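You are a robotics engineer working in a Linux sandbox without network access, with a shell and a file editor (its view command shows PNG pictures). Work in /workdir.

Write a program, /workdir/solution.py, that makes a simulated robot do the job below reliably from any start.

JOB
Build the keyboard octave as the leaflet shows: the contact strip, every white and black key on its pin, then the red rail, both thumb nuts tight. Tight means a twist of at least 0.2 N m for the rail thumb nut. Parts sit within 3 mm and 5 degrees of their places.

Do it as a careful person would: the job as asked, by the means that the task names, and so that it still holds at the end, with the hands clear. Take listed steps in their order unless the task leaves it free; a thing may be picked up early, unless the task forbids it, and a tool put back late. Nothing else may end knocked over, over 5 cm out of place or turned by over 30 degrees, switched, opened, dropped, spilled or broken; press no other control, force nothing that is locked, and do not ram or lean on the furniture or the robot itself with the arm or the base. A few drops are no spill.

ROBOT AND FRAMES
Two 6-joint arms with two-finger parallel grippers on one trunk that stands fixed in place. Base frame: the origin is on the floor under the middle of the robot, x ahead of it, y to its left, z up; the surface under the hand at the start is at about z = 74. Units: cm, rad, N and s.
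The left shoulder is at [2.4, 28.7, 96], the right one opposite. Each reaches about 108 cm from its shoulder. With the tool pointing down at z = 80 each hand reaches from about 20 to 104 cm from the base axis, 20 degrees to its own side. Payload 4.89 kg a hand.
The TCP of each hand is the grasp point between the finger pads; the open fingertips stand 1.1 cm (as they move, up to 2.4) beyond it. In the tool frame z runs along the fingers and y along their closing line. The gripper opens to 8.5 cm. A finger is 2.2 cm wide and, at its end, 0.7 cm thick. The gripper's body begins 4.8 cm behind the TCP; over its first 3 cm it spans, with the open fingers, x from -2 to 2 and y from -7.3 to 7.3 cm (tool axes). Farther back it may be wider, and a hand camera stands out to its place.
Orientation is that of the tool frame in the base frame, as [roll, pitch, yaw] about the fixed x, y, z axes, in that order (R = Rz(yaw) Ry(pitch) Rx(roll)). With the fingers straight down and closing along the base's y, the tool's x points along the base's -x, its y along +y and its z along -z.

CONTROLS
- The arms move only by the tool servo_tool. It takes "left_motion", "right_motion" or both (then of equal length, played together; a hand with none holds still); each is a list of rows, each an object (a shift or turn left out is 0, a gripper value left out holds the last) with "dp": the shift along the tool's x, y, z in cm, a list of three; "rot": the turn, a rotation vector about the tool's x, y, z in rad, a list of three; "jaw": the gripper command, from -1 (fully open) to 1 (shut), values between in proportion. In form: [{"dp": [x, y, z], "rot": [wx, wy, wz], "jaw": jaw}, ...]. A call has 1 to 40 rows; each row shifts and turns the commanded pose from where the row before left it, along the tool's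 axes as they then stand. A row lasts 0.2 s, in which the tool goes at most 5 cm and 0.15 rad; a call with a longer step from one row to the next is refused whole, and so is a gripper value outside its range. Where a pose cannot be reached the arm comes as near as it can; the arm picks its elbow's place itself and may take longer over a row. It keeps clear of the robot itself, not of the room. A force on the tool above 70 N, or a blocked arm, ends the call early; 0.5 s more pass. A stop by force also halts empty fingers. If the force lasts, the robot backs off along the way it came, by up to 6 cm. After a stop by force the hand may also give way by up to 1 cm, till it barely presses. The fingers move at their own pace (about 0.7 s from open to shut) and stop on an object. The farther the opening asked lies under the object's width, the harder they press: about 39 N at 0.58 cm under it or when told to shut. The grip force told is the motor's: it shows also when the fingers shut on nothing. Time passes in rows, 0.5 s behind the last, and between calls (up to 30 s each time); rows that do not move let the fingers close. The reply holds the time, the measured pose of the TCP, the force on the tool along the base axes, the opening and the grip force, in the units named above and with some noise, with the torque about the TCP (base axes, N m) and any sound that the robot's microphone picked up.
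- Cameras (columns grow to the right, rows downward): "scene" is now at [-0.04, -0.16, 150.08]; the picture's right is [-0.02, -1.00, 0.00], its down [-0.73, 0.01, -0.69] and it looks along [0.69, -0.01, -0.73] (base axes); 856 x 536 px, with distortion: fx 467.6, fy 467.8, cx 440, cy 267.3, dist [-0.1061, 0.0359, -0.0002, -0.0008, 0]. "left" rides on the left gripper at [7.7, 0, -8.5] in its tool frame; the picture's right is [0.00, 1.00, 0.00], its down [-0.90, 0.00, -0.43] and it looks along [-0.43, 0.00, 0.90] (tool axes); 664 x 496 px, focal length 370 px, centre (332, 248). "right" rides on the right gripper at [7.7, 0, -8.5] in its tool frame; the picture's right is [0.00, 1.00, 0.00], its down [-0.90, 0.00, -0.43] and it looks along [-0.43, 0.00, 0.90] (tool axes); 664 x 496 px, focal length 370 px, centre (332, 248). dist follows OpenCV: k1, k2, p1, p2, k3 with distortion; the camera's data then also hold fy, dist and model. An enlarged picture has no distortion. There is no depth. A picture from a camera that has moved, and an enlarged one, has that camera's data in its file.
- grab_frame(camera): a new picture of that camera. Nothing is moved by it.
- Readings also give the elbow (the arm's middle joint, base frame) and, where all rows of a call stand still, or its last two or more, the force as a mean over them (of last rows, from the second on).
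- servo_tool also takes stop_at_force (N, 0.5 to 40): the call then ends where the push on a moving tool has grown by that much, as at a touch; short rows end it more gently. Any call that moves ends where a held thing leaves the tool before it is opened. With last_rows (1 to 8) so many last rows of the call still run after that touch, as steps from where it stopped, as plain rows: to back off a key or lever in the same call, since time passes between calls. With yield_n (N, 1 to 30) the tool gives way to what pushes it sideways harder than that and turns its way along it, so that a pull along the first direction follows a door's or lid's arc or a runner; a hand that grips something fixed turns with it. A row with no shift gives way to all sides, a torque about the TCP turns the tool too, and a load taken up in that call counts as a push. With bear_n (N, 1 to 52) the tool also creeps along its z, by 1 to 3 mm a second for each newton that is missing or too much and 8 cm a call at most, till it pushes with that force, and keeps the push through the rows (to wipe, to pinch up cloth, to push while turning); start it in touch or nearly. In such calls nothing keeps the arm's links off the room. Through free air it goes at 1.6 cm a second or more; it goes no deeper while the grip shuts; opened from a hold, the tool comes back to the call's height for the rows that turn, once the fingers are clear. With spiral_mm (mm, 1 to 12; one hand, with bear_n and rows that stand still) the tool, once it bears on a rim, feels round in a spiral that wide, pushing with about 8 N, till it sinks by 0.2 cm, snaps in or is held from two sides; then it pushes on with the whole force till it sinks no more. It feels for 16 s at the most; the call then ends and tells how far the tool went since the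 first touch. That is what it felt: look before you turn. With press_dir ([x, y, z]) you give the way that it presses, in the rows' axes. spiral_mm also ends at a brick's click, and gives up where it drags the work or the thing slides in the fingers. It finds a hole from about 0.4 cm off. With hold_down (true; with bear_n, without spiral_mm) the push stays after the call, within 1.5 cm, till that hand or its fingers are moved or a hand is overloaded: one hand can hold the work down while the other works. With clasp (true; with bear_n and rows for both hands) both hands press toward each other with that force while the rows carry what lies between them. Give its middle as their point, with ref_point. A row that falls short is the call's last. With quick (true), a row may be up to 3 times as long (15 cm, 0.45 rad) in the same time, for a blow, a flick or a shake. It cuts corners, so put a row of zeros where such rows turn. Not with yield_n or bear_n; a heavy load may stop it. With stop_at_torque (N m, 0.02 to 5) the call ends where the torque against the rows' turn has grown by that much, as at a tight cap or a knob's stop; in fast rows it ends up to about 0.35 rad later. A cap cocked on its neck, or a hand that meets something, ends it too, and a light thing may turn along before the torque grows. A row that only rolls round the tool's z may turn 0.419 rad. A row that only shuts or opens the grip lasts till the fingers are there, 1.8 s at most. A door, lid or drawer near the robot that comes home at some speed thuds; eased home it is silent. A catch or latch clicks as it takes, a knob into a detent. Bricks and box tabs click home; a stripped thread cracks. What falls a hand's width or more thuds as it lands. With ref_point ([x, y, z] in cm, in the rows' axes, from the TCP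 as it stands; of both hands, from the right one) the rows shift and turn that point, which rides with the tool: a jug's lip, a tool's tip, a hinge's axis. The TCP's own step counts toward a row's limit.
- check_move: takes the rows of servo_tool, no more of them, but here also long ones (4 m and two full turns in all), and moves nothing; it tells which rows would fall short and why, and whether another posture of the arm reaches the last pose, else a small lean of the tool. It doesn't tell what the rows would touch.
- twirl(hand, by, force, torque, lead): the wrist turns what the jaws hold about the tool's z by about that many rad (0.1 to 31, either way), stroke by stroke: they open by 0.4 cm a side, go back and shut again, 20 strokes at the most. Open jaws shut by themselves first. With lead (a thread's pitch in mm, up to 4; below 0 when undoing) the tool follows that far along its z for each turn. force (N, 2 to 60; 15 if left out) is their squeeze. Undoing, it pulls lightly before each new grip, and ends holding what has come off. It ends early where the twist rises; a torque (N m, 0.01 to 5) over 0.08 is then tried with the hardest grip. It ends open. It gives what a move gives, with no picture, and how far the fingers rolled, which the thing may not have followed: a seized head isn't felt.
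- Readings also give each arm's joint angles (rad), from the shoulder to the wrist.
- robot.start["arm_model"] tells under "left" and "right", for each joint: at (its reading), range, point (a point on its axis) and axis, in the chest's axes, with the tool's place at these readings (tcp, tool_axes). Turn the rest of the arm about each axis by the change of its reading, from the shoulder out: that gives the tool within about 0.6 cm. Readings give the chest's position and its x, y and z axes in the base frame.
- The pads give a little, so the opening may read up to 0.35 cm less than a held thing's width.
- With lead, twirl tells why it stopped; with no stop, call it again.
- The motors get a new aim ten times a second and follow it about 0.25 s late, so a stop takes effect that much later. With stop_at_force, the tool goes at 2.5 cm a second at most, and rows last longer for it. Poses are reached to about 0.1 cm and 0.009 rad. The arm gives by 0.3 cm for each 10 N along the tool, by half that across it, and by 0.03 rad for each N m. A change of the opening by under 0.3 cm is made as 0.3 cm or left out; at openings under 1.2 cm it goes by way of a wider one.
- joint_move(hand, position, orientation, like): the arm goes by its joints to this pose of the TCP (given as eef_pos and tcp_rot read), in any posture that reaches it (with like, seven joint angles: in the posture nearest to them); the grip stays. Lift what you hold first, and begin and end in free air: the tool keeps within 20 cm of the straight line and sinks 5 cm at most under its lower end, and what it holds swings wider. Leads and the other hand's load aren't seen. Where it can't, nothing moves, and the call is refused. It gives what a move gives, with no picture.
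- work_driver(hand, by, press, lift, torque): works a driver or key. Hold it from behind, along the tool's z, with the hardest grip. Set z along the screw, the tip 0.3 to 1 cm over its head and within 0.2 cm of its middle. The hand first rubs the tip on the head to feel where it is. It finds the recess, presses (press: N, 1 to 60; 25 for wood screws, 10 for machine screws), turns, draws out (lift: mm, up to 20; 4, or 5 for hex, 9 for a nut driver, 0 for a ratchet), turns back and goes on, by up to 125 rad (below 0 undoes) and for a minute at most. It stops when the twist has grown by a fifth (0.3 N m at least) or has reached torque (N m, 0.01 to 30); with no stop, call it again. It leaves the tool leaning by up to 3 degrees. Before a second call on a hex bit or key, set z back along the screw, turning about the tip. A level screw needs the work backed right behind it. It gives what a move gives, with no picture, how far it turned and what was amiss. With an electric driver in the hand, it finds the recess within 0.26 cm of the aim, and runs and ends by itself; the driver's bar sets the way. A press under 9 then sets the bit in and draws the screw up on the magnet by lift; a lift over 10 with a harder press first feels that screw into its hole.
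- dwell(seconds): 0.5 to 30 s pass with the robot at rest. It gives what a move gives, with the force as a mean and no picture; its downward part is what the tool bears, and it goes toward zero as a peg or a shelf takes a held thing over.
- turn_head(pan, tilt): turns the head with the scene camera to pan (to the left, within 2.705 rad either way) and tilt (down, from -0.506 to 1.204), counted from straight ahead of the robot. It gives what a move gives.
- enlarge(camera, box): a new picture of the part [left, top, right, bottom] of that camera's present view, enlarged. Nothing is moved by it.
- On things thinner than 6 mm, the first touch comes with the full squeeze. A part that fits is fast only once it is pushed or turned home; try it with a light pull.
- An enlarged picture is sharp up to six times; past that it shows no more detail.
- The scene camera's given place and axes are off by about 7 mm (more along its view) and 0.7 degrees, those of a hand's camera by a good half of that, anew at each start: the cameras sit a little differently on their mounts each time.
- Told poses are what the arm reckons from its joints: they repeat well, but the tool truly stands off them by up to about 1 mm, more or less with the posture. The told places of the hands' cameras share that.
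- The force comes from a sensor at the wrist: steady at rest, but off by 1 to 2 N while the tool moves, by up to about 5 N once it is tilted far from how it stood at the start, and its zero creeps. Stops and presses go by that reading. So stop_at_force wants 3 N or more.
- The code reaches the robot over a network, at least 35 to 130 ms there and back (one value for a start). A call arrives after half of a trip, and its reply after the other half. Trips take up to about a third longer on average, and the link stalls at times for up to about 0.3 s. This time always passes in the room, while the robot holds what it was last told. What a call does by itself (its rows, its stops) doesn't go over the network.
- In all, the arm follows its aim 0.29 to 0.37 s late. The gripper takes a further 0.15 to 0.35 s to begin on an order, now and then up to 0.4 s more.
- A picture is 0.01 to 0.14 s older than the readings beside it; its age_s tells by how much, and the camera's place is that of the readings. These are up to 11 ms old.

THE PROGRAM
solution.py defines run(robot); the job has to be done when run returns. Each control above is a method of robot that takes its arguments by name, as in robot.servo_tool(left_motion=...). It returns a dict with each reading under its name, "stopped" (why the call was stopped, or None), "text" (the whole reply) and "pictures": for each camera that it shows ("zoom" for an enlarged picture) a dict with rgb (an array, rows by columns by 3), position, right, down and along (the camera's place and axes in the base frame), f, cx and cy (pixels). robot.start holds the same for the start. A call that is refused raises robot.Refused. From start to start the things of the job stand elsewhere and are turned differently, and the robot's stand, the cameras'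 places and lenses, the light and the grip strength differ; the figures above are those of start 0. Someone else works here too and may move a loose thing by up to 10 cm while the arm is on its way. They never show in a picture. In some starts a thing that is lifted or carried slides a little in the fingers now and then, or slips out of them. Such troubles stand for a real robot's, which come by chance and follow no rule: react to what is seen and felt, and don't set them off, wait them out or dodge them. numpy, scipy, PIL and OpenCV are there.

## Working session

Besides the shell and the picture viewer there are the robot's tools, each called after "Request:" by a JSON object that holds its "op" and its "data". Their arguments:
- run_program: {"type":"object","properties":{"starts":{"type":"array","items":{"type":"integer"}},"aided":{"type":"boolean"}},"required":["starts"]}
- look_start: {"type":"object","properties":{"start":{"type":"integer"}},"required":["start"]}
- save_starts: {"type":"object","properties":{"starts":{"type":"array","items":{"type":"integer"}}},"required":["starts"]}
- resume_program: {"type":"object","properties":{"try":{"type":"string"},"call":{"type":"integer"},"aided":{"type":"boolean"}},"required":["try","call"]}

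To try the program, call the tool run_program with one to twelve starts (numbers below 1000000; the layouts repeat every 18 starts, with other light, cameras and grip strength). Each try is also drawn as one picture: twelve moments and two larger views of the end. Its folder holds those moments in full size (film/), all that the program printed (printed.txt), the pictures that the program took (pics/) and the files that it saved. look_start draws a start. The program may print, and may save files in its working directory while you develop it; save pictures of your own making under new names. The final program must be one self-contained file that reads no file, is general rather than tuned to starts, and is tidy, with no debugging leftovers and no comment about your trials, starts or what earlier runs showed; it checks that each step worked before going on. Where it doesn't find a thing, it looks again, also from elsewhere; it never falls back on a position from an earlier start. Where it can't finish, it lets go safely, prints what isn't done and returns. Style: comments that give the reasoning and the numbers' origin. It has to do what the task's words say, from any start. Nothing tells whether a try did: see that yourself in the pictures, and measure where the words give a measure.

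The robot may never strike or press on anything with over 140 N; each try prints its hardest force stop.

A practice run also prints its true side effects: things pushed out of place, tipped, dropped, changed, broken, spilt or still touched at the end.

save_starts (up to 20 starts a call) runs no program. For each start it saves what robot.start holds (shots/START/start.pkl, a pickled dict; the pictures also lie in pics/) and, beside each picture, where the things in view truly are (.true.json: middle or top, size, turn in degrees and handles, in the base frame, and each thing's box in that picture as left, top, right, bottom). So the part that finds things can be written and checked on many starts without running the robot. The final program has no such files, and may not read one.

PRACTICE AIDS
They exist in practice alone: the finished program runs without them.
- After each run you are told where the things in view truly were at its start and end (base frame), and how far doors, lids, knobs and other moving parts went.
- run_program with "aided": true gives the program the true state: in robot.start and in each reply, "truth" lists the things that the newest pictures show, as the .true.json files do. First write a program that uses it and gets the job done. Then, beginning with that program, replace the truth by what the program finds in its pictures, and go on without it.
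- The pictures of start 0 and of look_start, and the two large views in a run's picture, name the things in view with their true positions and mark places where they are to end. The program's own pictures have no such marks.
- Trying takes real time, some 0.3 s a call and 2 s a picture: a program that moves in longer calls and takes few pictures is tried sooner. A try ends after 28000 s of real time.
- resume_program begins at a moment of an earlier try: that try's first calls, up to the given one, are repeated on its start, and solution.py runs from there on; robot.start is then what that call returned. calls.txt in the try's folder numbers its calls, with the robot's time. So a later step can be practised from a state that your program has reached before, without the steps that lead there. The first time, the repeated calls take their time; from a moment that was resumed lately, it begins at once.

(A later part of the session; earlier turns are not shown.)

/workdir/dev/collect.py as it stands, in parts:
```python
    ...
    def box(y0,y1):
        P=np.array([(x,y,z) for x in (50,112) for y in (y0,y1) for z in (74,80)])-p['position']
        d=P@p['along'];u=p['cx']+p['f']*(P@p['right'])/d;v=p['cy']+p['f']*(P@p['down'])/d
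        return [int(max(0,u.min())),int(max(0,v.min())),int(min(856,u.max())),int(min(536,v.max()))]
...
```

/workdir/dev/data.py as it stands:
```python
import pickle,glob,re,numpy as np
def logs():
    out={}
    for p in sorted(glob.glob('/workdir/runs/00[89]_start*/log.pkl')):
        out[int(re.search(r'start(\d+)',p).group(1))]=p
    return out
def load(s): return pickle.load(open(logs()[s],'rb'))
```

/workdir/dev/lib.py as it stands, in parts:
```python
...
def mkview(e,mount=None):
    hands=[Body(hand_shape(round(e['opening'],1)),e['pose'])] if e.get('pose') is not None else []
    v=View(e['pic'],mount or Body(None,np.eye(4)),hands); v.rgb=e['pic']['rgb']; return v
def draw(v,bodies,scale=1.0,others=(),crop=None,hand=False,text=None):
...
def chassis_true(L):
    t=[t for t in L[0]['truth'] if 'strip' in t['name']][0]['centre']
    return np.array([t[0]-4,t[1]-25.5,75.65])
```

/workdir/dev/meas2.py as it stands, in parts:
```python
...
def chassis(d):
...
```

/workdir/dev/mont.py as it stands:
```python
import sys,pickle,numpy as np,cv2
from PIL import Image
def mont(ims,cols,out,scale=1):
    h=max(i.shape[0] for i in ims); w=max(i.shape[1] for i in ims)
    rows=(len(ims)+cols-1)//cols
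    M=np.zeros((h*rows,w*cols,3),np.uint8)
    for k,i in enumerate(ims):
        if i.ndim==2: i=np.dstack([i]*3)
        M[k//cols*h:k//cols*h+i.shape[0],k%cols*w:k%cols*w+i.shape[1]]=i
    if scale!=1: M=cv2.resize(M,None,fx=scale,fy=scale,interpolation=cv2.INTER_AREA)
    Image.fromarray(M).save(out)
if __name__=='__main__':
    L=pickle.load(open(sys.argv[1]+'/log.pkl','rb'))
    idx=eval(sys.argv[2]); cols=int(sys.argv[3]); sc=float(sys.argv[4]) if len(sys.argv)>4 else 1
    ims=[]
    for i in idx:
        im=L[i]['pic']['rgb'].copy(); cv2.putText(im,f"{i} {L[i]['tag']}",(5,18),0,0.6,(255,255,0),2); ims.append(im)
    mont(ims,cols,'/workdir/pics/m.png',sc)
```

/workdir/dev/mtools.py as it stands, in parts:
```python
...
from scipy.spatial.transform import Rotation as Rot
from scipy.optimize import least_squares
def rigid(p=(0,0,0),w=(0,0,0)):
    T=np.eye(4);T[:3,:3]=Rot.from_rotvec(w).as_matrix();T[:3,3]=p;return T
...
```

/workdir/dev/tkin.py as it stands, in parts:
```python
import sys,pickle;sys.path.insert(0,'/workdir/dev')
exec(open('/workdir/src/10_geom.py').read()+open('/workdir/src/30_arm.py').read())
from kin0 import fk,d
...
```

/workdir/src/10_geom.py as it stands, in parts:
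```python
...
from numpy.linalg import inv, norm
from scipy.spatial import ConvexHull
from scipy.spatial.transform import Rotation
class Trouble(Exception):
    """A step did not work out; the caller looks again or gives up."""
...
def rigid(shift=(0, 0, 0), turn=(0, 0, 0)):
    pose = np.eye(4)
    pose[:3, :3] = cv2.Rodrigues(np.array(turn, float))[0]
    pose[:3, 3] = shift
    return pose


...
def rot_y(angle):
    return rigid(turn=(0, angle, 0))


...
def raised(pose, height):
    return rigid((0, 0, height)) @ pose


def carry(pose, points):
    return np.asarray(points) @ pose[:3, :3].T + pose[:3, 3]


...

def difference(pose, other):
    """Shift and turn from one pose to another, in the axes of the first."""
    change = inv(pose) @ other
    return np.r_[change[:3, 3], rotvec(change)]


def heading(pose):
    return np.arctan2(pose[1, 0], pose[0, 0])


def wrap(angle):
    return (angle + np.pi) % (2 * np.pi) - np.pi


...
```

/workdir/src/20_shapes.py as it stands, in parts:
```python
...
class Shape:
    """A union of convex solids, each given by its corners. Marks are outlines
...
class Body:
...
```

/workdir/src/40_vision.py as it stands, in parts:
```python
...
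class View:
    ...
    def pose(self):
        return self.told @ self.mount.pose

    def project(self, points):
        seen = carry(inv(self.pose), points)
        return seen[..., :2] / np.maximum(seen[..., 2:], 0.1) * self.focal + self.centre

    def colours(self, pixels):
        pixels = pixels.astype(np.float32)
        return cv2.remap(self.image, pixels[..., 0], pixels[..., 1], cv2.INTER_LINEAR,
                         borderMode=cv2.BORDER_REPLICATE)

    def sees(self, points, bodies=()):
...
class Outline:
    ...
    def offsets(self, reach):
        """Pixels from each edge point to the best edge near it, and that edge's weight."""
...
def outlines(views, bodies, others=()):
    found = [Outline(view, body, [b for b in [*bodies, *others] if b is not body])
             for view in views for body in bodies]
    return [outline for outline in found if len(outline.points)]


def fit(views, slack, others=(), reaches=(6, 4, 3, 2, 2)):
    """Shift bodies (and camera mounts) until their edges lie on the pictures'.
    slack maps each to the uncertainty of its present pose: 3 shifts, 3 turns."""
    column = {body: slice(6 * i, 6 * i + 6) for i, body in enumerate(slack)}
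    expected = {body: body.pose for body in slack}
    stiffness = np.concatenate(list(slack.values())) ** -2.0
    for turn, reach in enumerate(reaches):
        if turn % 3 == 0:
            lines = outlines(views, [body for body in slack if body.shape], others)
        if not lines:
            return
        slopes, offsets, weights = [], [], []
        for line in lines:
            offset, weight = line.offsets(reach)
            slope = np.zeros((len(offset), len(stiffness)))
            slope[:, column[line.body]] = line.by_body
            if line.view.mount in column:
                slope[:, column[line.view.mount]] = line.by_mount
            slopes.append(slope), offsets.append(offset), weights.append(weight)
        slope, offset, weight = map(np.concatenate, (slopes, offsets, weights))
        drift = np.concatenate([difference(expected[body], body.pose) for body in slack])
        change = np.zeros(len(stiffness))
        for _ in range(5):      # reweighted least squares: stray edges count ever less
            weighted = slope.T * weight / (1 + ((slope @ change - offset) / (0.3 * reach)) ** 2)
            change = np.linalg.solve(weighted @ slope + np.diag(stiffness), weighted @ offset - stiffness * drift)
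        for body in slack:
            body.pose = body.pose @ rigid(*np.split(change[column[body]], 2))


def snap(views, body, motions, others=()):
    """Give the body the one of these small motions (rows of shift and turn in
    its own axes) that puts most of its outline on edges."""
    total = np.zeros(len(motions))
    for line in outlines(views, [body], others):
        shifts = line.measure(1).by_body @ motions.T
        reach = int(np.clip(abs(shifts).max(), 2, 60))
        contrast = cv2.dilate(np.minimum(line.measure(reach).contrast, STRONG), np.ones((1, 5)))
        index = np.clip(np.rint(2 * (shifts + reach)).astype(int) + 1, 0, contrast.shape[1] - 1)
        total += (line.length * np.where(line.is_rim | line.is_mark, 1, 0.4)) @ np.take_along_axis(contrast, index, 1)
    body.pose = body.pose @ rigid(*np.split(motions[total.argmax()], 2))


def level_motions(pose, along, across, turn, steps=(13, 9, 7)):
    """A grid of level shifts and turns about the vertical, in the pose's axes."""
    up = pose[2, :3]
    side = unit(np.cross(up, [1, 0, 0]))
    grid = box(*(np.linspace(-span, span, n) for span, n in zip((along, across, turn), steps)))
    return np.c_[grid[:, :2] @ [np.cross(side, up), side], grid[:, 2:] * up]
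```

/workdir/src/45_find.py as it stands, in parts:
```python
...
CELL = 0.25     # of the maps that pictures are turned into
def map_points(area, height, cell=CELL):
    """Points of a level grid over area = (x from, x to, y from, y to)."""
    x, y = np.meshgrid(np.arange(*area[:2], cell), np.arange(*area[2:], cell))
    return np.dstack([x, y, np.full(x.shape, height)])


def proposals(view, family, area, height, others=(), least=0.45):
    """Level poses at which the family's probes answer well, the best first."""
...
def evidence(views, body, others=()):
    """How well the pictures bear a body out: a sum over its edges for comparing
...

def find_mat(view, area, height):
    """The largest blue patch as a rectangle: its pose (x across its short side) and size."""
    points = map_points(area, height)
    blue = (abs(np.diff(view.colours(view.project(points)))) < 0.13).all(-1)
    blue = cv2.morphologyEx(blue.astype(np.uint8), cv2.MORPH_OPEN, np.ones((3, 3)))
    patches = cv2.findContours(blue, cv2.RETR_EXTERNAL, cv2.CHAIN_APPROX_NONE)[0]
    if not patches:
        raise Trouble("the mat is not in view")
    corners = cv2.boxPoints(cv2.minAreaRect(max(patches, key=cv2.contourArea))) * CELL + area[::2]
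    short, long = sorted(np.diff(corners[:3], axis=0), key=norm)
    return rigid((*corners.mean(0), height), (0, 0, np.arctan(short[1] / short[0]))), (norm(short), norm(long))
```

View /workdir/pics/m.png

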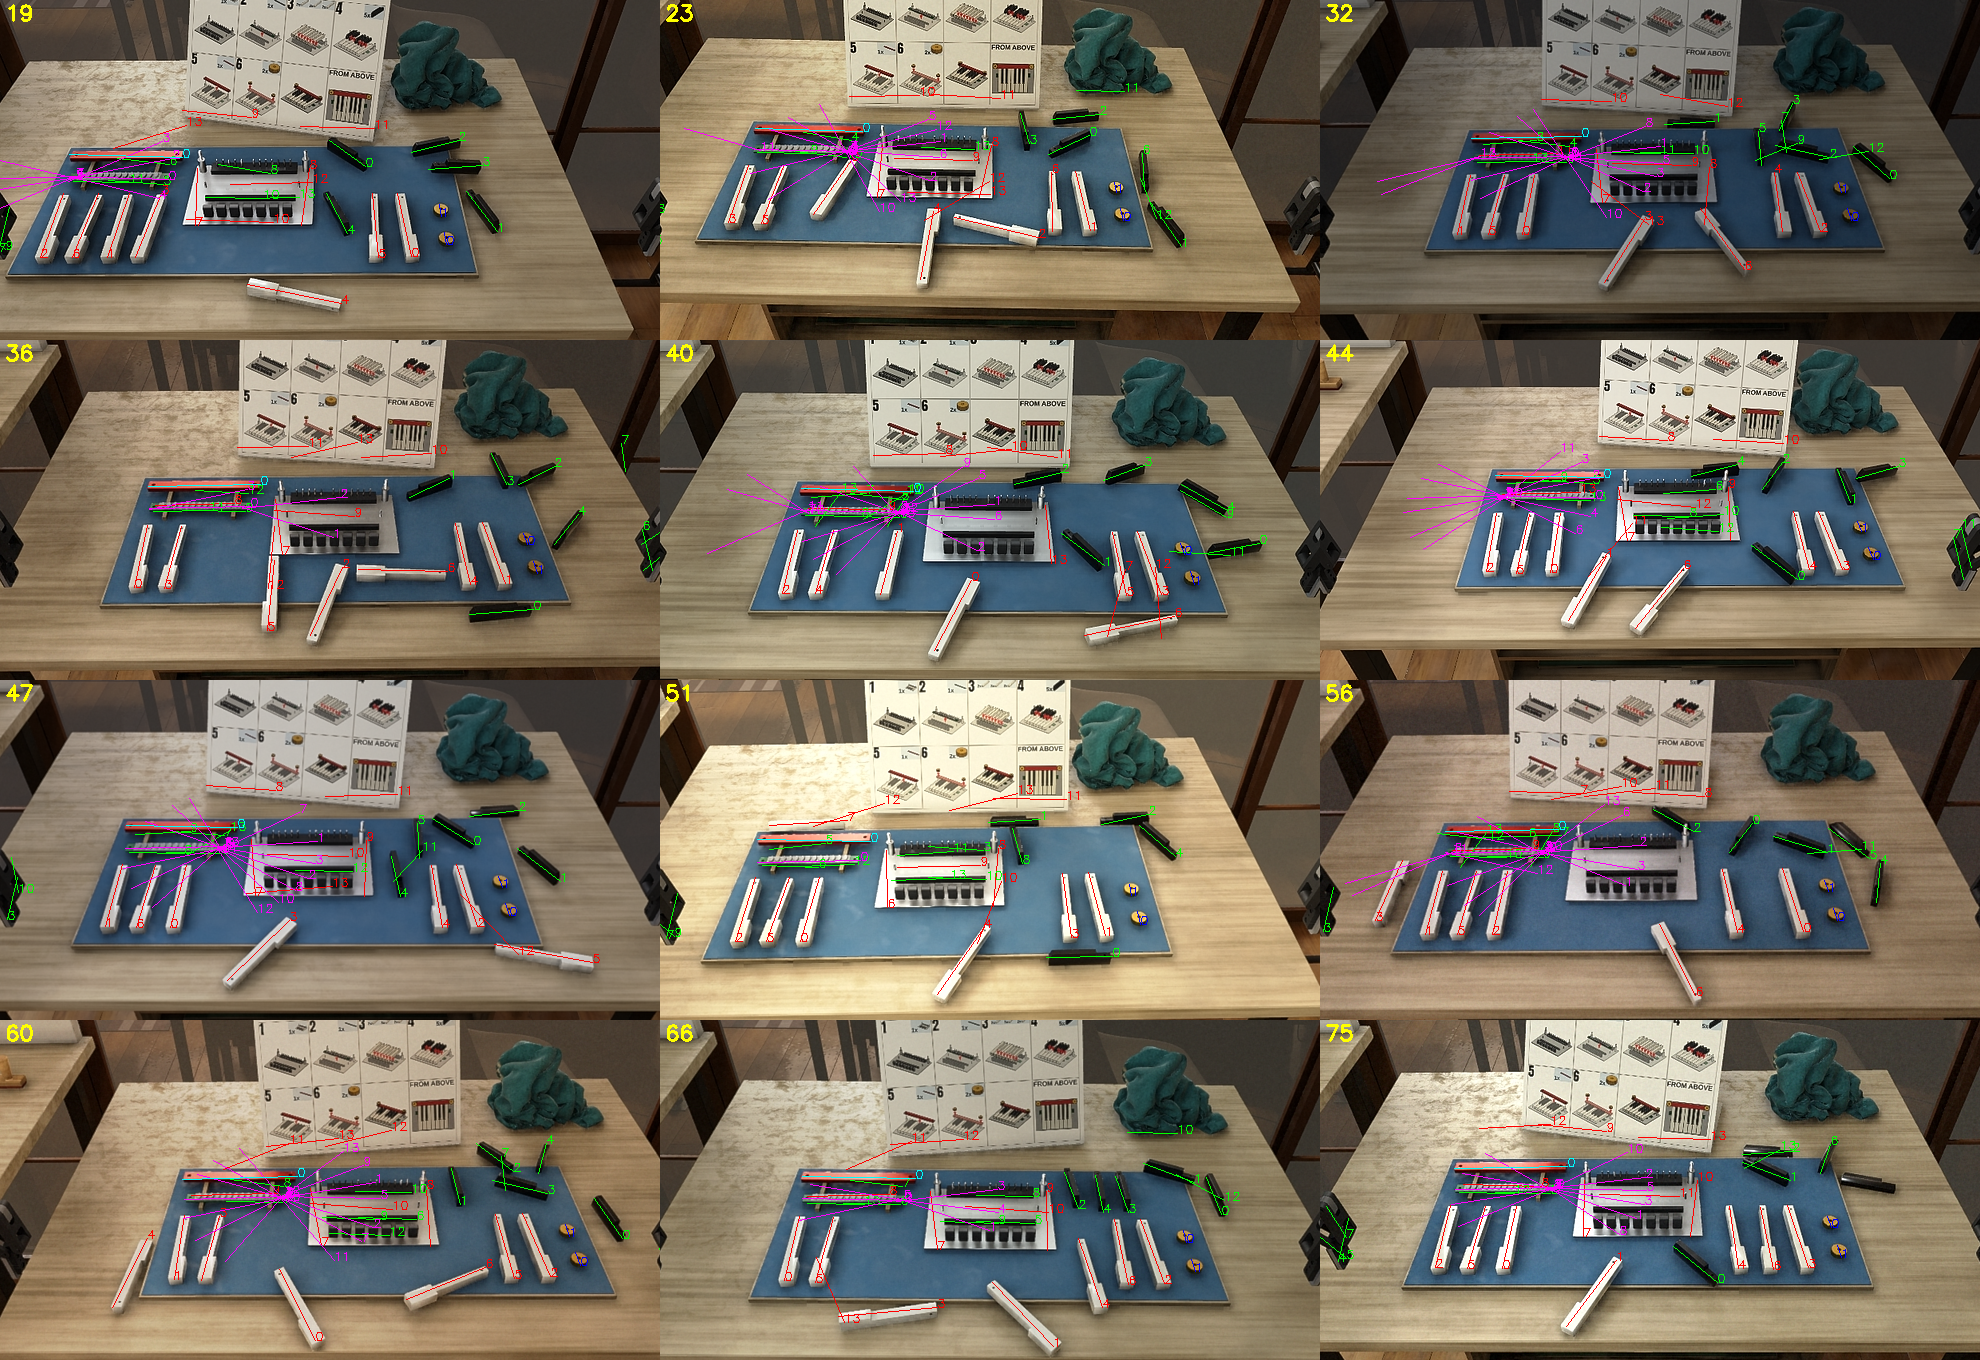

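```bash
cd /workdir && python3 - <<'EOF'
s=open('src/10_geom.py').read()
s=s.replace("from scipy.spatial import ConvexHull","from scipy.optimize import least_squares\nfrom scipy.spatial import ConvexHull")
s=s.replace('''def difference(pose, other):''','''def shifted(pose, change):
    """The pose after a shift and a turn (six numbers) in its own axes."""
    return pose @ rigid(change[:3], change[3:])


def difference(pose, other):''')
open('src/10_geom.py','w').write(s)
s=open('src/40_vision.py').read()
s=s.replace("body.pose = body.pose @ rigid(*np.split(change[column[body]], 2))","body.pose = shifted(body.pose, change[column[body]])")
s=s.replace("body.pose = body.pose @ rigid(*np.split(motions[total.argmax()], 2))","body.pose = shifted(body.pose, motions[total.argmax()])")
open('src/40_vision.py','w').write(s)
s=open('src/45_find.py').read()
a=s.index('def find_mat')
s=s[:a]+'''def find_mat(view, area, height):
    """The middle of the blue mat, which parts may cut into several patches."""
    points = map_points(area, height)
    blue = (abs(np.diff(view.colours(view.project(points)))) < 0.13).all(-1).astype(np.uint8)
    patches = cv2.findContours(cv2.erode(blue, np.ones((5, 5))), cv2.RETR_EXTERNAL, cv2.CHAIN_APPROX_NONE)[0]
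    patches = [patch for patch in patches if cv2.contourArea(patch) * CELL ** 2 > 150]
    if not patches:
        raise Trouble("the mat is not in view")
    return np.array(cv2.minAreaRect(np.vstack(patches))[0]) * CELL + area[::2]


def calibrate(views, chassis):
    """Find a hand camera's mount and the chassis together, from several views."""
    mount, corners = views[0].mount, CHASSIS.solids[0]
    apparent = []
    for view in views:
        guess = Body(CHASSIS, chassis.pose)
        snap([view], guess, level_motions(guess.pose, 1.2, 1.2, 0.04, (13, 13, 7)))
        fit([view], {guess: [1, 1, 1, 0.02, 0.02, 0.05]}, reaches=(8, 6, 4, 3, 2, 2))
        apparent.append(carry(inv(view.pose) @ guess.pose, corners))
    slack = {chassis: np.array([1, 1, 0.1, 0.0003, 0.0003, 0.05]), mount: np.array([0.4] * 3 + [0.007] * 3)}

    def misses(change):
        seen = [carry(inv(view.told @ shifted(mount.pose, change[6:])) @ shifted(chassis.pose, change[:6]), corners)
                for view in views]
        return np.r_[np.ravel(np.subtract(seen, apparent)) / 0.15, change / np.concatenate(list(slack.values()))]

    for body, change in zip(slack, np.split(least_squares(misses, np.zeros(12)).x, 2)):
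        body.pose = shifted(body.pose, change)
    fit(views, slack, reaches=(3, 2, 2, 2))
    if evidence(views, chassis)[1] < 0.75:
        raise Trouble("a hand camera's views of the chassis do not agree")

'''
open('src/45_find.py','w').write(s)
EOF
cat > dev/t_cal.py <<'EOF'
exec(open('/workdir/dev/lib.py').read())
out={}
for s in logs():
    L=load(s); C=chassis_true(L)
    for h in ('left','right'):
        m=Body(None,np.eye(4)); V=[mkview(e,m) for e in L if e['tag']=='calib' and e['hand']==h]
        ch=Body(CHASSIS,rigid(C+[.3,-.3,0])); t=time.time()
        calibrate(V,ch)
        r=np.concatenate([l.offsets(2)[0][l.offsets(2)[1]>0] for l in outlines(V,[ch])])
        print(s,h[0],difference(rigid(C),ch.pose)*[1,1,1,57,57,57],difference(np.eye(4),m.pose)*[1,1,1,57,57,57],np.round(evidence(V,ch)[1],2),np.median(abs(r)).round(2),round(time.time()-t,1))
        out[s,h]=(m.pose,ch.pose)
pickle.dump(out,open('/workdir/dev/cal.pkl','wb'))
EOF
python3 dev/t_cal.py
```

```text
19 l [ 0.121 -0.103 -0.016 -0.007  0.004  0.005] [ 0.04  -0.049  0.378  0.399 -0.006 -0.235] 0.95 0.39 0.4
19 r [ 0.022 -0.164 -0.193 -0.01  -0.003 -0.111] [-0.114  0.042 -0.438 -0.252 -0.276 -0.349] 0.96 0.4 0.5
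23 l [ 0.019 -0.11   0.047 -0.003 -0.     0.029] [ 0.405  0.054  0.287  0.259 -0.198 -0.327] 0.93 0.38 0.4
23 r [-0.109 -0.011 -0.08  -0.001 -0.002 -0.353] [ 0.271 -0.321  0.685 -0.041 -0.542 -0.807] 0.98 0.36 0.4
32 l [ 0.009  0.074  0.037 -0.    -0.003  0.236] [ 0.245  0.327  0.467  0.324  0.301 -0.333] 0.93 0.41 0.5
32 r [-0.049  0.06  -0.015  0.     0.005 -0.097] [-0.293 -0.301  0.732  0.008 -0.195  0.222] 0.93 0.39 0.5
36 l [-0.032 -0.15   0.012 -0.007 -0.004  0.264] [-0.181  0.106  0.008  0.209  0.763 -0.302] 0.94 0.37 0.5
36 r [-0.007 -0.056 -0.158 -0.004  0.003 -0.079] [-0.439  0.381  0.223 -0.62   0.23   0.036] 0.86 0.46 0.5
40 l [-0.027  0.016  0.083 -0.     0.     0.172] [ 0.186 -0.442 -0.141  0.008  0.128 -0.366] 0.87 0.44 0.5
40 r [ 0.12   0.138 -0.001  0.006 -0.    -0.217] [-0.107 -0.155 -0.056  0.095 -0.128  0.597] 0.93 0.41 0.5
44 l [ 0.157  0.129 -0.109 -0.    -0.01   0.59 ] [-0.306 -0.307 -0.714  0.407  0.38  -0.178] 0.96 0.41 0.5
44 r [ 0.154 -0.026 -0.184  0.003  0.002 -0.103] [-0.126 -0.341  0.38   0.205 -0.138 -0.115] 0.91 0.4 0.5
47 l [ 0.139  0.094  0.145  0.004 -0.008  0.144] [ 0.278 -0.458 -0.774  0.381  0.214  0.072] 0.96 0.37 0.5
47 r [ 0.169  0.003 -0.127  0.002  0.002 -0.149] [ 0.027  0.087 -0.032  0.071 -0.046  0.144] 0.92 0.45 0.6
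51 l [0.028 0.136 0.069 0.001 0.007 0.424] [-0.016 -0.099  0.589  0.029  0.509 -0.492] 0.91 0.46 0.6
51 r [ 0.009  0.199 -0.107  0.005  0.009 -0.05 ] [-0.018  0.005  1.003  0.151 -0.235  0.062] 0.9 0.46 0.6
56 l [ 0.092 -0.114  0.071 -0.002 -0.    -0.062] [-0.342  0.56   0.525  0.115  0.209  0.111] 0.9 0.44 0.5
56 r [-0.036 -0.065  0.021  0.003 -0.004  0.133] [-0.413  0.102 -0.474  0.07  -0.078  0.07 ] 0.95 0.37 0.5
60 l [ 0.085 -0.092  0.101 -0.007 -0.006  0.011] [-0.518  0.098 -0.203  0.014  0.302 -0.095] 0.94 0.39 0.5
60 r [ 0.055 -0.199 -0.062  0.004  0.001 -0.239] [ 0.259  0.398  0.171  0.225 -0.336  0.317] 0.94 0.45 0.5
66 l [ 0.152 -0.064  0.015 -0.007 -0.002  0.158] [ 0.575  0.018  0.423  0.142  0.113 -0.216] 0.94 0.41 0.5
66 r [ 0.023 -0.103 -0.043 -0.002 -0.004  0.08 ] [-0.107  0.403 -0.052 -0.407  0.023 -0.302] 0.94 0.4 0.5
75 l [-0.039  0.055  0.002 -0.001  0.001  0.12 ] [ 0.086 -0.195  0.07  -0.075  0.119 -0.617] 0.93 0.41 0.5
75 r [ 0.095  0.079 -0.093 -0.001  0.002 -0.051] [-0.002  0.085  0.418  0.075 -0.095 -0.282] 0.93 0.4 0.5
79 l [-0.096  0.042  0.013 -0.002  0.003  0.058] [-0.387 -0.083  0.224  0.32  -0.108  0.126] 0.91 0.44 0.5
79 r [-0.02   0.138 -0.097 -0.001  0.004  0.226] [-0.031 -0.239 -0.55   0.282 -0.025 -0.092] 0.88 0.42 0.5
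```

```bash
cd /workdir && cat > dev/t_board.py <<'EOF'
exec(open('/workdir/dev/lib.py').read())
cal=pickle.load(open('/workdir/dev/cal.pkl','rb'))
R={}
for s in logs():
    L=load(s)
    for e in L[5:]:
        m,ch=cal[s,e['hand']]; v=mkview(e,Body(None,m)); eye=carry(inv(ch),v.pose[:3,3])
        for name,ax,c0,others in (('front',0,-18,np.arange(-35,36,2.)),('back',0,14,np.arange(-35,36,2.)),('left',1,38,np.arange(-16,13,2.)),('right',1,-38,np.arange(-16,13,2.))):
            for o in others:
                t=np.arange(-1.2,1.2,.02)*np.sign(c0)+c0; P=np.zeros((len(t),3)); P[:,ax]=t; P[:,1-ax]=o; P[:,2]=-.6
                W=carry(ch,P)
                if not v.sees(W[[0,-1]]).all(): continue
                c=v.colours(v.project(W)[None])[0]; d=c[:,0]-c[:,2]
                if abs(d[0])<.1 and d[-1]>.6 and c[-1,0]>.4:
                    R.setdefault(name,[]).append((t[np.argmax(d>.38)],(eye[ax]-c0)/(eye[2]+.6)))
for k,a in R.items():
    a=np.array(a); print(k,len(a),np.percentile(a[:,0],[10,50,90]),np.polyfit(a[:,1],a[:,0],1))
L=load(66); ims=[]
for e in L[5:]:
    m,ch=cal[66,e['hand']]; v=mkview(e,Body(None,m))
    for cx,cy in((-18,-38),(14,-38),(-18,38),(14,38)):
        P=carry(ch,map_points((cx-3,cx+3,cy-3,cy+3),-.6,.02))
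        if v.sees(P[[0,-1],[0,-1]]).all():
            px=v.project(P).astype(np.float32); im=cv2.remap(v.rgb,px[...,0],px[...,1],cv2.INTER_CUBIC); im[150,::4]=255; im[::4,150]=255
            cv2.putText(im,str((cx,cy))+str(np.round(carry(inv(ch),v.pose[:3,3]))),(3,14),0,.4,(255,255,0)); ims.append(im)
mont(ims[:6],6,'/workdir/pics/m.png')
EOF
python3 dev/t_board.py
```

```text
back 2566 [14.42 14.48 14.56] [ 0.084 14.563]
front 756 [-18.64 -18.56 -18.5 ] [  0.074 -18.576]
right 307 [-38.58 -38.52 -38.34] [  0.089 -38.581]
left 354 [38.42 38.56 38.64] [ 0.099 38.606]
```

View /workdir/pics/m.png

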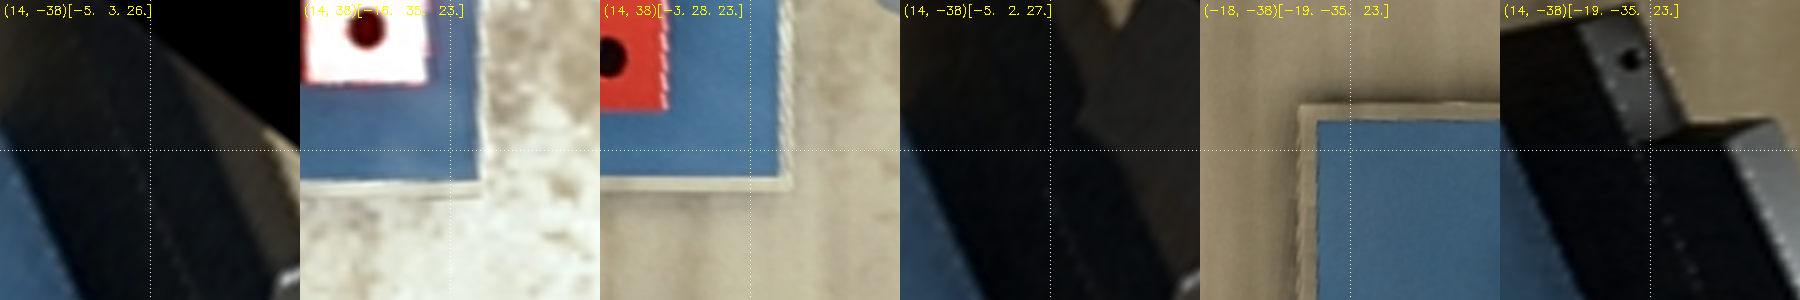

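```bash
cd /workdir && cat > src/50_bench.py <<'EOF'

# ----------------------------------------------------------------------------
# The bench: what lies where, and where each part belongs.
# ----------------------------------------------------------------------------

TABLE_Z = 74.0                  # as stated for the surface under the hands
BOARD_THICKNESS = 1.05
MAT = Shape([box((-16.6, 16.6), (-38.6, 38.6), (-0.05, 0))], spacing=1.0)
BOARD = Shape([box((-17, 17), (-39, 39), (-BOARD_THICKNESS, 0))], spacing=1.0)
TABLE = Shape([box((-60, 60), (-90, 90), (-20, -BOARD_THICKNESS))], spacing=200)
# The leaflet and a shirt stand from 11 cm behind the board on, up to 28 cm high.
BACKDROP = Shape([box((28, 60), (-60, 25), (-BOARD_THICKNESS, 28))], spacing=200)


@dataclass(eq=False)
class Seat:
    """A part's place in the chassis' frame. entry is how far above it the part
    clears its pins, drop how much of that it may slide down by itself."""
    name: str
    family: Family
    shape: Shape
    pose: np.ndarray
    entry: float
    drop: float


def key_seat(name, family, shape, pin, hole):
    return Seat(name, family, shape, rigid((PIN_X - hole, pin * PIN_PITCH, 1.0)), 1.8, 1.0)


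# The leaflet's order. As on any keyboard C and F are notched on the right, E and B on the left.
SEATS = ([Seat("contact strip", STRIPS, STRIP, rigid((1.69, 0, 0), (0, 0, np.pi / 2)), 1.55, 0.7)]
         + [key_seat("white key " + note, WHITES, WHITES.shapes[kind], 6 - 2 * i, 6.5)
            for i, (note, kind) in enumerate(zip("CDEFGAB", (0, 1, 2, 0, 1, 1, 2)))]
         + [key_seat(f"black key {note} sharp", BLACKS, BLACK_KEY, pin, 4.06)
            for note, pin in zip("CDFGA", (5, 3, -1, -3, -5))]
         + [Seat("rail", RAILS, RAIL, rigid((POST[0], 0, 2.85), (0, 0, np.pi / 2)), 2.25, 1.0)]
         + [Seat(side + " thumb nut", NUTS, NUT, rigid((POST[0], sign * POST[1], 3.75)), 1.35, 0.0)
            for side, sign in (("left", 1), ("right", -1))])
STEPS = (STRIPS, WHITES, BLACKS, RAILS, NUTS)


@dataclass(eq=False)
class Part(Body):
    family: Family
    merit: float = 0.0

    @property
    def level(self):
        """The part's middle and heading, as a level pose."""
        return rigid(self.middle, (0, 0, heading(self.pose)))


def looseness(pose, shift, rise, turn, tilt):
    """Uncertainties along and about the level and the vertical, in a pose's own axes."""
    upright = abs(pose[2, :3]) > 0.7
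    return np.r_[np.where(upright, rise, shift), np.where(upright, turn, tilt)]


class Bench:
    def __init__(self, chassis, mat):
        self.chassis, self.mat = chassis, mat
        self.board, self.table, self.backdrop = (Body(shape, mat.pose) for shape in (BOARD, TABLE, BACKDROP))
        self.loose, self.seated = [], {}

    def open_seats(self, family):
        return [seat for seat in SEATS if seat.family is family and seat not in self.seated]

    def missing(self, family):
        return len(self.open_seats(family)) - sum(part.family is family for part in self.loose)

    def things(self, without=None):
        return [body for body in (self.board, self.chassis, *self.seated.values(), *self.loose) if body is not without]

    def obstacles(self, without=None):
        return [self.table, self.backdrop, *self.things(without)]

    def area(self):
        """Where parts may lie: the board, and the table within 14 cm of it up to the backdrop."""
        x, y = self.mat.pose[:2, 3]
        return x - 31, x + 27, y - 53, y + 53

    def floor(self, points):
        on_board = (abs(carry(inv(self.board.pose), points))[:, :2] < BOARD.corners.max(0)[:2]).all(1)
        return self.board.pose[2, 3] - BOARD_THICKNESS * ~on_board

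    def laid(self, shape, level, turn):
        """The shape lying at a level pose, with one end up on the board if it reaches there."""
        back, middle, ahead = self.floor(carry(level, np.outer((-0.9, 0, 0.9), (shape.radius, 0, 0))))
        if middle >= max(back, ahead):
            back = ahead = middle
        slope = rot_y((back - ahead) / (1.5 * shape.radius))
        centred = turn @ rigid(-shape.middle)
        lift = (back + ahead) / 2 - level[2, 3] - carry(centred, shape.corners)[:, 2].min()
        return raised(level, lift) @ slope @ centred

    def settle(self, views, part, others, along=1.5):
        """Fit a lying part and rate it. One view hardly tells height and tilt, so there they are held."""
        snap(views, part, level_motions(part.pose, along, 0.6, 0.07), others)
        give = 0.5 if len(views) > 1 else 0.03
        fit(views, {part: looseness(part.pose, 1, give, 0.1, give / 3)}, others)
        part.merit, backed = evidence(views, part, others)
        return backed

    def identify(self, views, family, level, without=None):
        """The kind and pose that best explain the views near a level pose, or None."""
        others = [body for body in self.things(without) if body.gap(Body(family.shapes[0], level)) < 4]
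        shapes = [shape for shape in family.shapes if any(s.shape is shape for s in self.open_seats(family))]
        guesses = [Part(shape, self.laid(shape, level, turn), family) for shape in shapes for turn in family.turns]
        if family in (STRIPS, RAILS):       # these may lie on a pair of sticks as thick as the board
            guesses += [Part(guess.shape, raised(guess.pose, BOARD_THICKNESS), family) for guess in guesses]
        backed = {guess: self.settle(views, guess, others) for guess in guesses}
        self.last = sorted(guesses, key=lambda guess: -guess.merit)
        best = max(guesses, key=lambda guess: guess.merit)
        best.backed = backed[best]
        return best if backed[best] > 0.55 else None

EOF
cat > dev/t_id.py <<'EOF'
exec(open('/workdir/dev/lib.py').read())
cal=pickle.load(open('/workdir/dev/cal.pkl','rb'))
FAM={'white':WHITES,'black':BLACKS,'strip':STRIPS,'nut':NUTS,'hinge':RAILS}
NM={RIGHT_NOTCHED:'right',TWICE_NOTCHED:'twice',LEFT_NOTCHED:'left',BLACK_KEY:'loose',STRIP:'contact',NUT:'rail',RAIL:'red'}
def desc(p):
    return '%s h%.0f roll%.0f pitch%.0f m%.0f'%(NM[p.shape],np.degrees(heading(p.pose)),np.degrees(np.arctan2(p.pose[2,1],p.pose[2,2])),np.degrees(np.arcsin(p.pose[2,0])),p.merit)
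ims=[]; nv=int(sys.argv[1]); poses={}
for s in (logs() if len(sys.argv)<3 else eval(sys.argv[2])):
    L=load(s); ch=Body(CHASSIS,cal[s,'right'][1]); B=Bench(ch,Body(MAT,rigid(chassis_true(L)+[-2,0,-.6])))
    V={i:mkview(e,Body(None,cal[s,e['hand']][0])) for i,e in enumerate(L) if i>4}
    for i,e in enumerate(L):
        if not e['tag'].startswith('look'): continue
        v=V[i]; aim=carry(v.told,[0,-24*np.sin(.14),24*np.cos(.14)])
        t=min([t for t in e['truth'] if t['name']==e['tag'][5:]],key=lambda t:norm(t['centre']-aim),default=None)
        if t is None or norm(t['centre']-aim)>3: continue
        fam=[f for k,f in FAM.items() if k in t['name']][0]; c=np.array(t['centre']); t0=time.time()
        P=proposals(v,fam,(c[0]-14,c[0]+14,c[1]-14,c[1]+14),76)
        if not P: print(s,i,'NO PROPOSAL'); continue
        lv=min(P,key=lambda p:norm(p[:2,3]-c[:2])); views=[v]
        if nv>1:
            ends=carry(lv,[(-fam.shapes[0].radius,0,0),(0,0,0),(fam.shapes[0].radius,0,0)])
            cand=[w for j,w in V.items() if j!=i and L[j]['hand']==e['hand'] and w.sees(ends).all() and norm(w.pose[:3,3]-v.pose[:3,3])>5]
            if cand: views.append(min(cand,key=lambda w:norm(w.pose[:3,3]-c)))
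        p=B.identify(views,fam,lv); best=B.last[0]
        def same(a,b): return a.shape is b.shape and (abs(difference(a.pose,b.pose)[3:]).max()<.25 or fam in(NUTS,))
        rival=[g for g in B.last if not same(g,best)]
        err=best.middle-c; dy=np.degrees(wrap(heading(best.pose)-np.radians(t['yaw']+90)))
        bad=p is None or NM[best.shape]!=t['name'].split()[0] or abs(err).max()>.35 or (fam in(WHITES,BLACKS) and abs(dy)>3) or (rival and rival[0].merit>.93*best.merit) or best.pose[2,2]<.9
        poses.setdefault(s,[]).append((NM[best.shape],best.pose))
        if bad:
            print(s,i,len(views),t['name'][:11],'tilt',t['tilt'],'|',desc(best),'b%.2f'%best.backed,err.round(2),'dy%.0f'%dy,'|',desc(rival[0]) if rival else '')
            ims.append(draw(v,[best],1.3,[ch,B.board],crop=165,text=f'{s} {i}'))
print(len(ims),sum(map(len,poses.values())),time.time()-t0)
if ims: mont(ims[:24],6,'/workdir/pics/m.png')
EOF
time python3 dev/t_id.py 2
```

```text
19 9 2 contact str tilt 0 | contact h90 roll-2 pitch0 m1014 b0.94 [ 0.21 -0.11 -0.44] dy90 | 
19 15 2 loose black tilt 0 | loose h22 roll-0 pitch-0 m361 b0.98 [-0.05 -0.23 -0.37] dy-0 | loose h21 roll-175 pitch4 m277
19 19 2 loose black tilt 13 | loose h102 roll-4 pitch12 m410 b0.87 [-0.05 -0.17 -0.5 ] dy1 | loose h102 roll174 pitch8 m345
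19 22 1 twice notch tilt 90 | twice h-103 roll-90 pitch0 m524 b1.00 [-0.03 -0.12  0.09] dy89 | twice h-103 roll90 pitch0 m459
23 10 2 contact str tilt 0 | contact h90 roll-2 pitch-0 m1195 b0.95 [ 0.08 -0.12 -0.35] dy90 | contact h90 roll-17 pitch0 m962
32 9 1 left notche tilt 8 | left h152 roll-90 pitch-6 m299 b0.87 [ 0.13  0.26 -0.17] dy-1 | right h152 roll90 pitch-6 m299
32 10 1 right notch tilt 0 | left h3 roll89 pitch0 m438 b0.75 [-0.02  0.33  0.16] dy0 | twice h3 roll89 pitch0 m438
32 11 2 contact str tilt 0 | contact h90 roll-13 pitch-2 m1171 b0.97 [ 0.15  0.17 -0.68] dy90 | 
32 21 2 loose black tilt 9 | loose h156 roll4 pitch9 m456 b0.94 [ 0.15  0.15 -0.37] dy-0 | loose h159 roll-177 pitch5 m241
32 23 2 loose black tilt 90 | loose h85 roll12 pitch4 m191 b0.75 [-0.31  0.19  0.2 ] dy-163 | loose h-94 roll176 pitch-4 m137
36 10 2 left notche tilt 8 | left h162 roll-2 pitch-8 m817 b1.00 [-0.03 -0.06 -0.13] dy-0 | right h162 roll-88 pitch-7 m775
36 17 2 twice notch tilt 0 | left h-93 roll-7 pitch-1 m537 b0.93 [-0.04 -0.06 -0.24] dy-0 | right h-93 roll174 pitch-1 m417
36 20 2 loose black tilt 0 | loose h-84 roll2 pitch1 m423 b0.83 [ 0.01 -0.14 -0.04] dy0 | loose h97 roll-2 pitch0 m398
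36 21 2 loose black tilt 0 | loose h140 roll0 pitch2 m397 b0.91 [-0.03 -0.12 -0.52] dy1 | loose h-41 roll5 pitch1 m306
36 22 2 loose black tilt 9 | loose h123 roll-6 pitch7 m407 b0.95 [-0.   -0.07 -0.71] dy0 | loose h124 roll178 pitch10 m318
40 9 1 left notche tilt 7 | right h-22 roll89 pitch6 m491 b0.88 [ 0.12  0.31 -0.14] dy180 | left h158 roll-89 pitch-6 m461
40 10 1 right notch tilt 0 | right h3 roll89 pitch-0 m497 b0.83 [-0.05  0.34  0.15] dy0 | left h-177 roll-89 pitch0 m443
44 10 1 left notche tilt 8 | twice h158 roll90 pitch-5 m263 b0.84 [-0.05 -0.06 -0.27] dy-180 | twice h158 roll-90 pitch-5 m263
44 11 1 right notch tilt 0 | left h4 roll89 pitch-0 m450 b0.79 [0.03 0.47 0.16] dy1 | twice h4 roll89 pitch0 m450
44 12 2 contact str tilt 0 | contact h90 roll-4 pitch-1 m853 b0.89 [ 0.2   0.22 -0.64] dy90 | 
44 19 2 rail thumb  tilt 0 | rail h-1 roll-1 pitch1 m206 b1.00 [ 0.12 -0.04 -0.38] dy-1 | 
44 21 2 loose black tilt 8 | loose h-66 roll4 pitch-7 m434 b0.93 [ 0.09 -0.07 -0.37] dy1 | loose h-64 roll-171 pitch-10 m304
47 9 1 left notche tilt 8 | right h-39 roll-89 pitch5 m380 b0.83 [ 0.64  0.07 -0.08] dy179 | twice h-39 roll-89 pitch5 m373
47 10 1 right notch tilt 0 | left h-177 roll-90 pitch-0 m473 b0.83 [0.11 0.34 0.15] dy-180 | twice h-177 roll-90 pitch0 m440
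47 17 2 twice notch tilt 0 | left h-2 roll4 pitch1 m440 b0.96 [ 0.12  0.1  -0.3 ] dy-0 | right h-2 roll-176 pitch1 m310
47 23 2 loose black tilt 90 | loose h100 roll86 pitch-2 m165 b0.62 [-0.14  0.02 -0.49] dy-128 | loose h103 roll-99 pitch4 m128
51 9 2 contact str tilt 0 | contact h90 roll-8 pitch-0 m821 b0.94 [ 0.08  0.19 -0.37] dy90 | 
51 10 2 left notche tilt 30 | left h-83 roll-28 pitch-2 m475 b0.93 [-0.    0.24 -0.15] dy-2 | right h-83 roll153 pitch-4 m453
51 11 1 right notch tilt 0 | right h4 roll-90 pitch0 m257 b0.78 [-0.    0.4   0.16] dy1 | twice h4 roll-90 pitch0 m257
51 20 1 loose black tilt 0 | loose h26 roll-0 pitch-0 m142 b0.80 [1.13 0.74 0.05] dy179 | loose h-153 roll-89 pitch0 m75
51 21 2 loose black tilt 0 | loose h92 roll-1 pitch-0 m528 b0.91 [ 0.08  0.28 -0.38] dy0 | loose h-85 roll180 pitch-2 m151
51 23 2 loose black tilt 90 | loose h-88 roll-89 pitch-1 m460 b0.92 [ 0.13  0.26 -0.56] dy180 | loose h91 roll89 pitch0 m295
56 9 2 contact str tilt 0 | contact h90 roll-16 pitch-1 m1089 b0.96 [ 0.2  -0.08 -0.39] dy90 | 
56 10 1 right notch tilt 0 | right h3 roll-90 pitch0 m259 b0.79 [0.06 0.17 0.16] dy0 | twice h3 roll-90 pitch0 m259
56 20 2 loose black tilt 90 | loose h-154 roll-89 pitch-1 m522 b0.98 [ 0.01 -0.1  -0.27] dy140 | loose h26 roll88 pitch3 m399
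60 22 2 loose black tilt 11 | loose h8 roll0 pitch0 m15 b0.40 [-4.19 -1.43 -0.16] dy162 | loose h-170 roll175 pitch-4 m2
66 9 1 left notche tilt 90 | right h-79 roll-90 pitch-0 m546 b0.96 [ 0.16 -0.06 -0.01] dy-77 | left h-79 roll90 pitch-0 m469
66 10 1 right notch tilt 0 | left h3 roll88 pitch0 m440 b0.75 [0.17 0.22 0.17] dy0 | twice h3 roll89 pitch0 m436
75 9 1 left notche tilt 7 | twice h152 roll90 pitch-5 m280 b0.84 [-0.22 -0.16 -0.08] dy180 | twice h152 roll-90 pitch-5 m280
75 10 1 right notch tilt 0 | left h3 roll-179 pitch-0 m326 b0.98 [-0.07  0.12 -0.03] dy0 | right h3 roll-0 pitch-0 m302
75 19 2 loose black tilt 90 | loose h-106 roll-81 pitch1 m500 b0.95 [ 0.15  0.04 -0.54] dy163 | loose h-106 roll93 pitch-1 m276
75 22 2 loose black tilt 90 | loose h83 roll-91 pitch1 m310 b0.92 [-0.93  0.22 -0.46] dy-11 | loose h-96 roll91 pitch-2 m302
79 9 1 left notche tilt 90 | right h71 roll90 pitch-0 m486 b0.98 [-0.18 -0.09  0.09] dy-89 | left h71 roll-90 pitch-0 m459
79 10 1 right notch tilt 0 | right h3 roll-0 pitch0 m261 b0.96 [-0.13  0.05 -0.03] dy-0 | right h3 roll-90 pitch0 m247
79 11 2 contact str tilt 0 | contact h90 roll-11 pitch-1 m1141 b0.96 [-0.    0.07 -0.49] dy90 | 
79 16 2 twice notch tilt 0 | right h-175 roll91 pitch-1 m507 b0.73 [-0.01 -0.15 -0.48] dy-0 | right h5 roll90 pitch1 m504
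79 17 2 twice notch tilt 0 | twice h-2 roll-88 pitch4 m409 b0.68 [-0.03 -0.11 -0.31] dy0 | twice h-2 roll178 pitch-0 m408
79 21 2 loose black tilt 0 | loose h-168 roll0 pitch0 m344 b0.96 [ 0.04  0.13 -0.4 ] dy0 | loose h12 roll-1 pitch0 m216
48 145 0.18137431144714355
real	1m7.498s
user	2m1.790s
sys	0m0.421s
```

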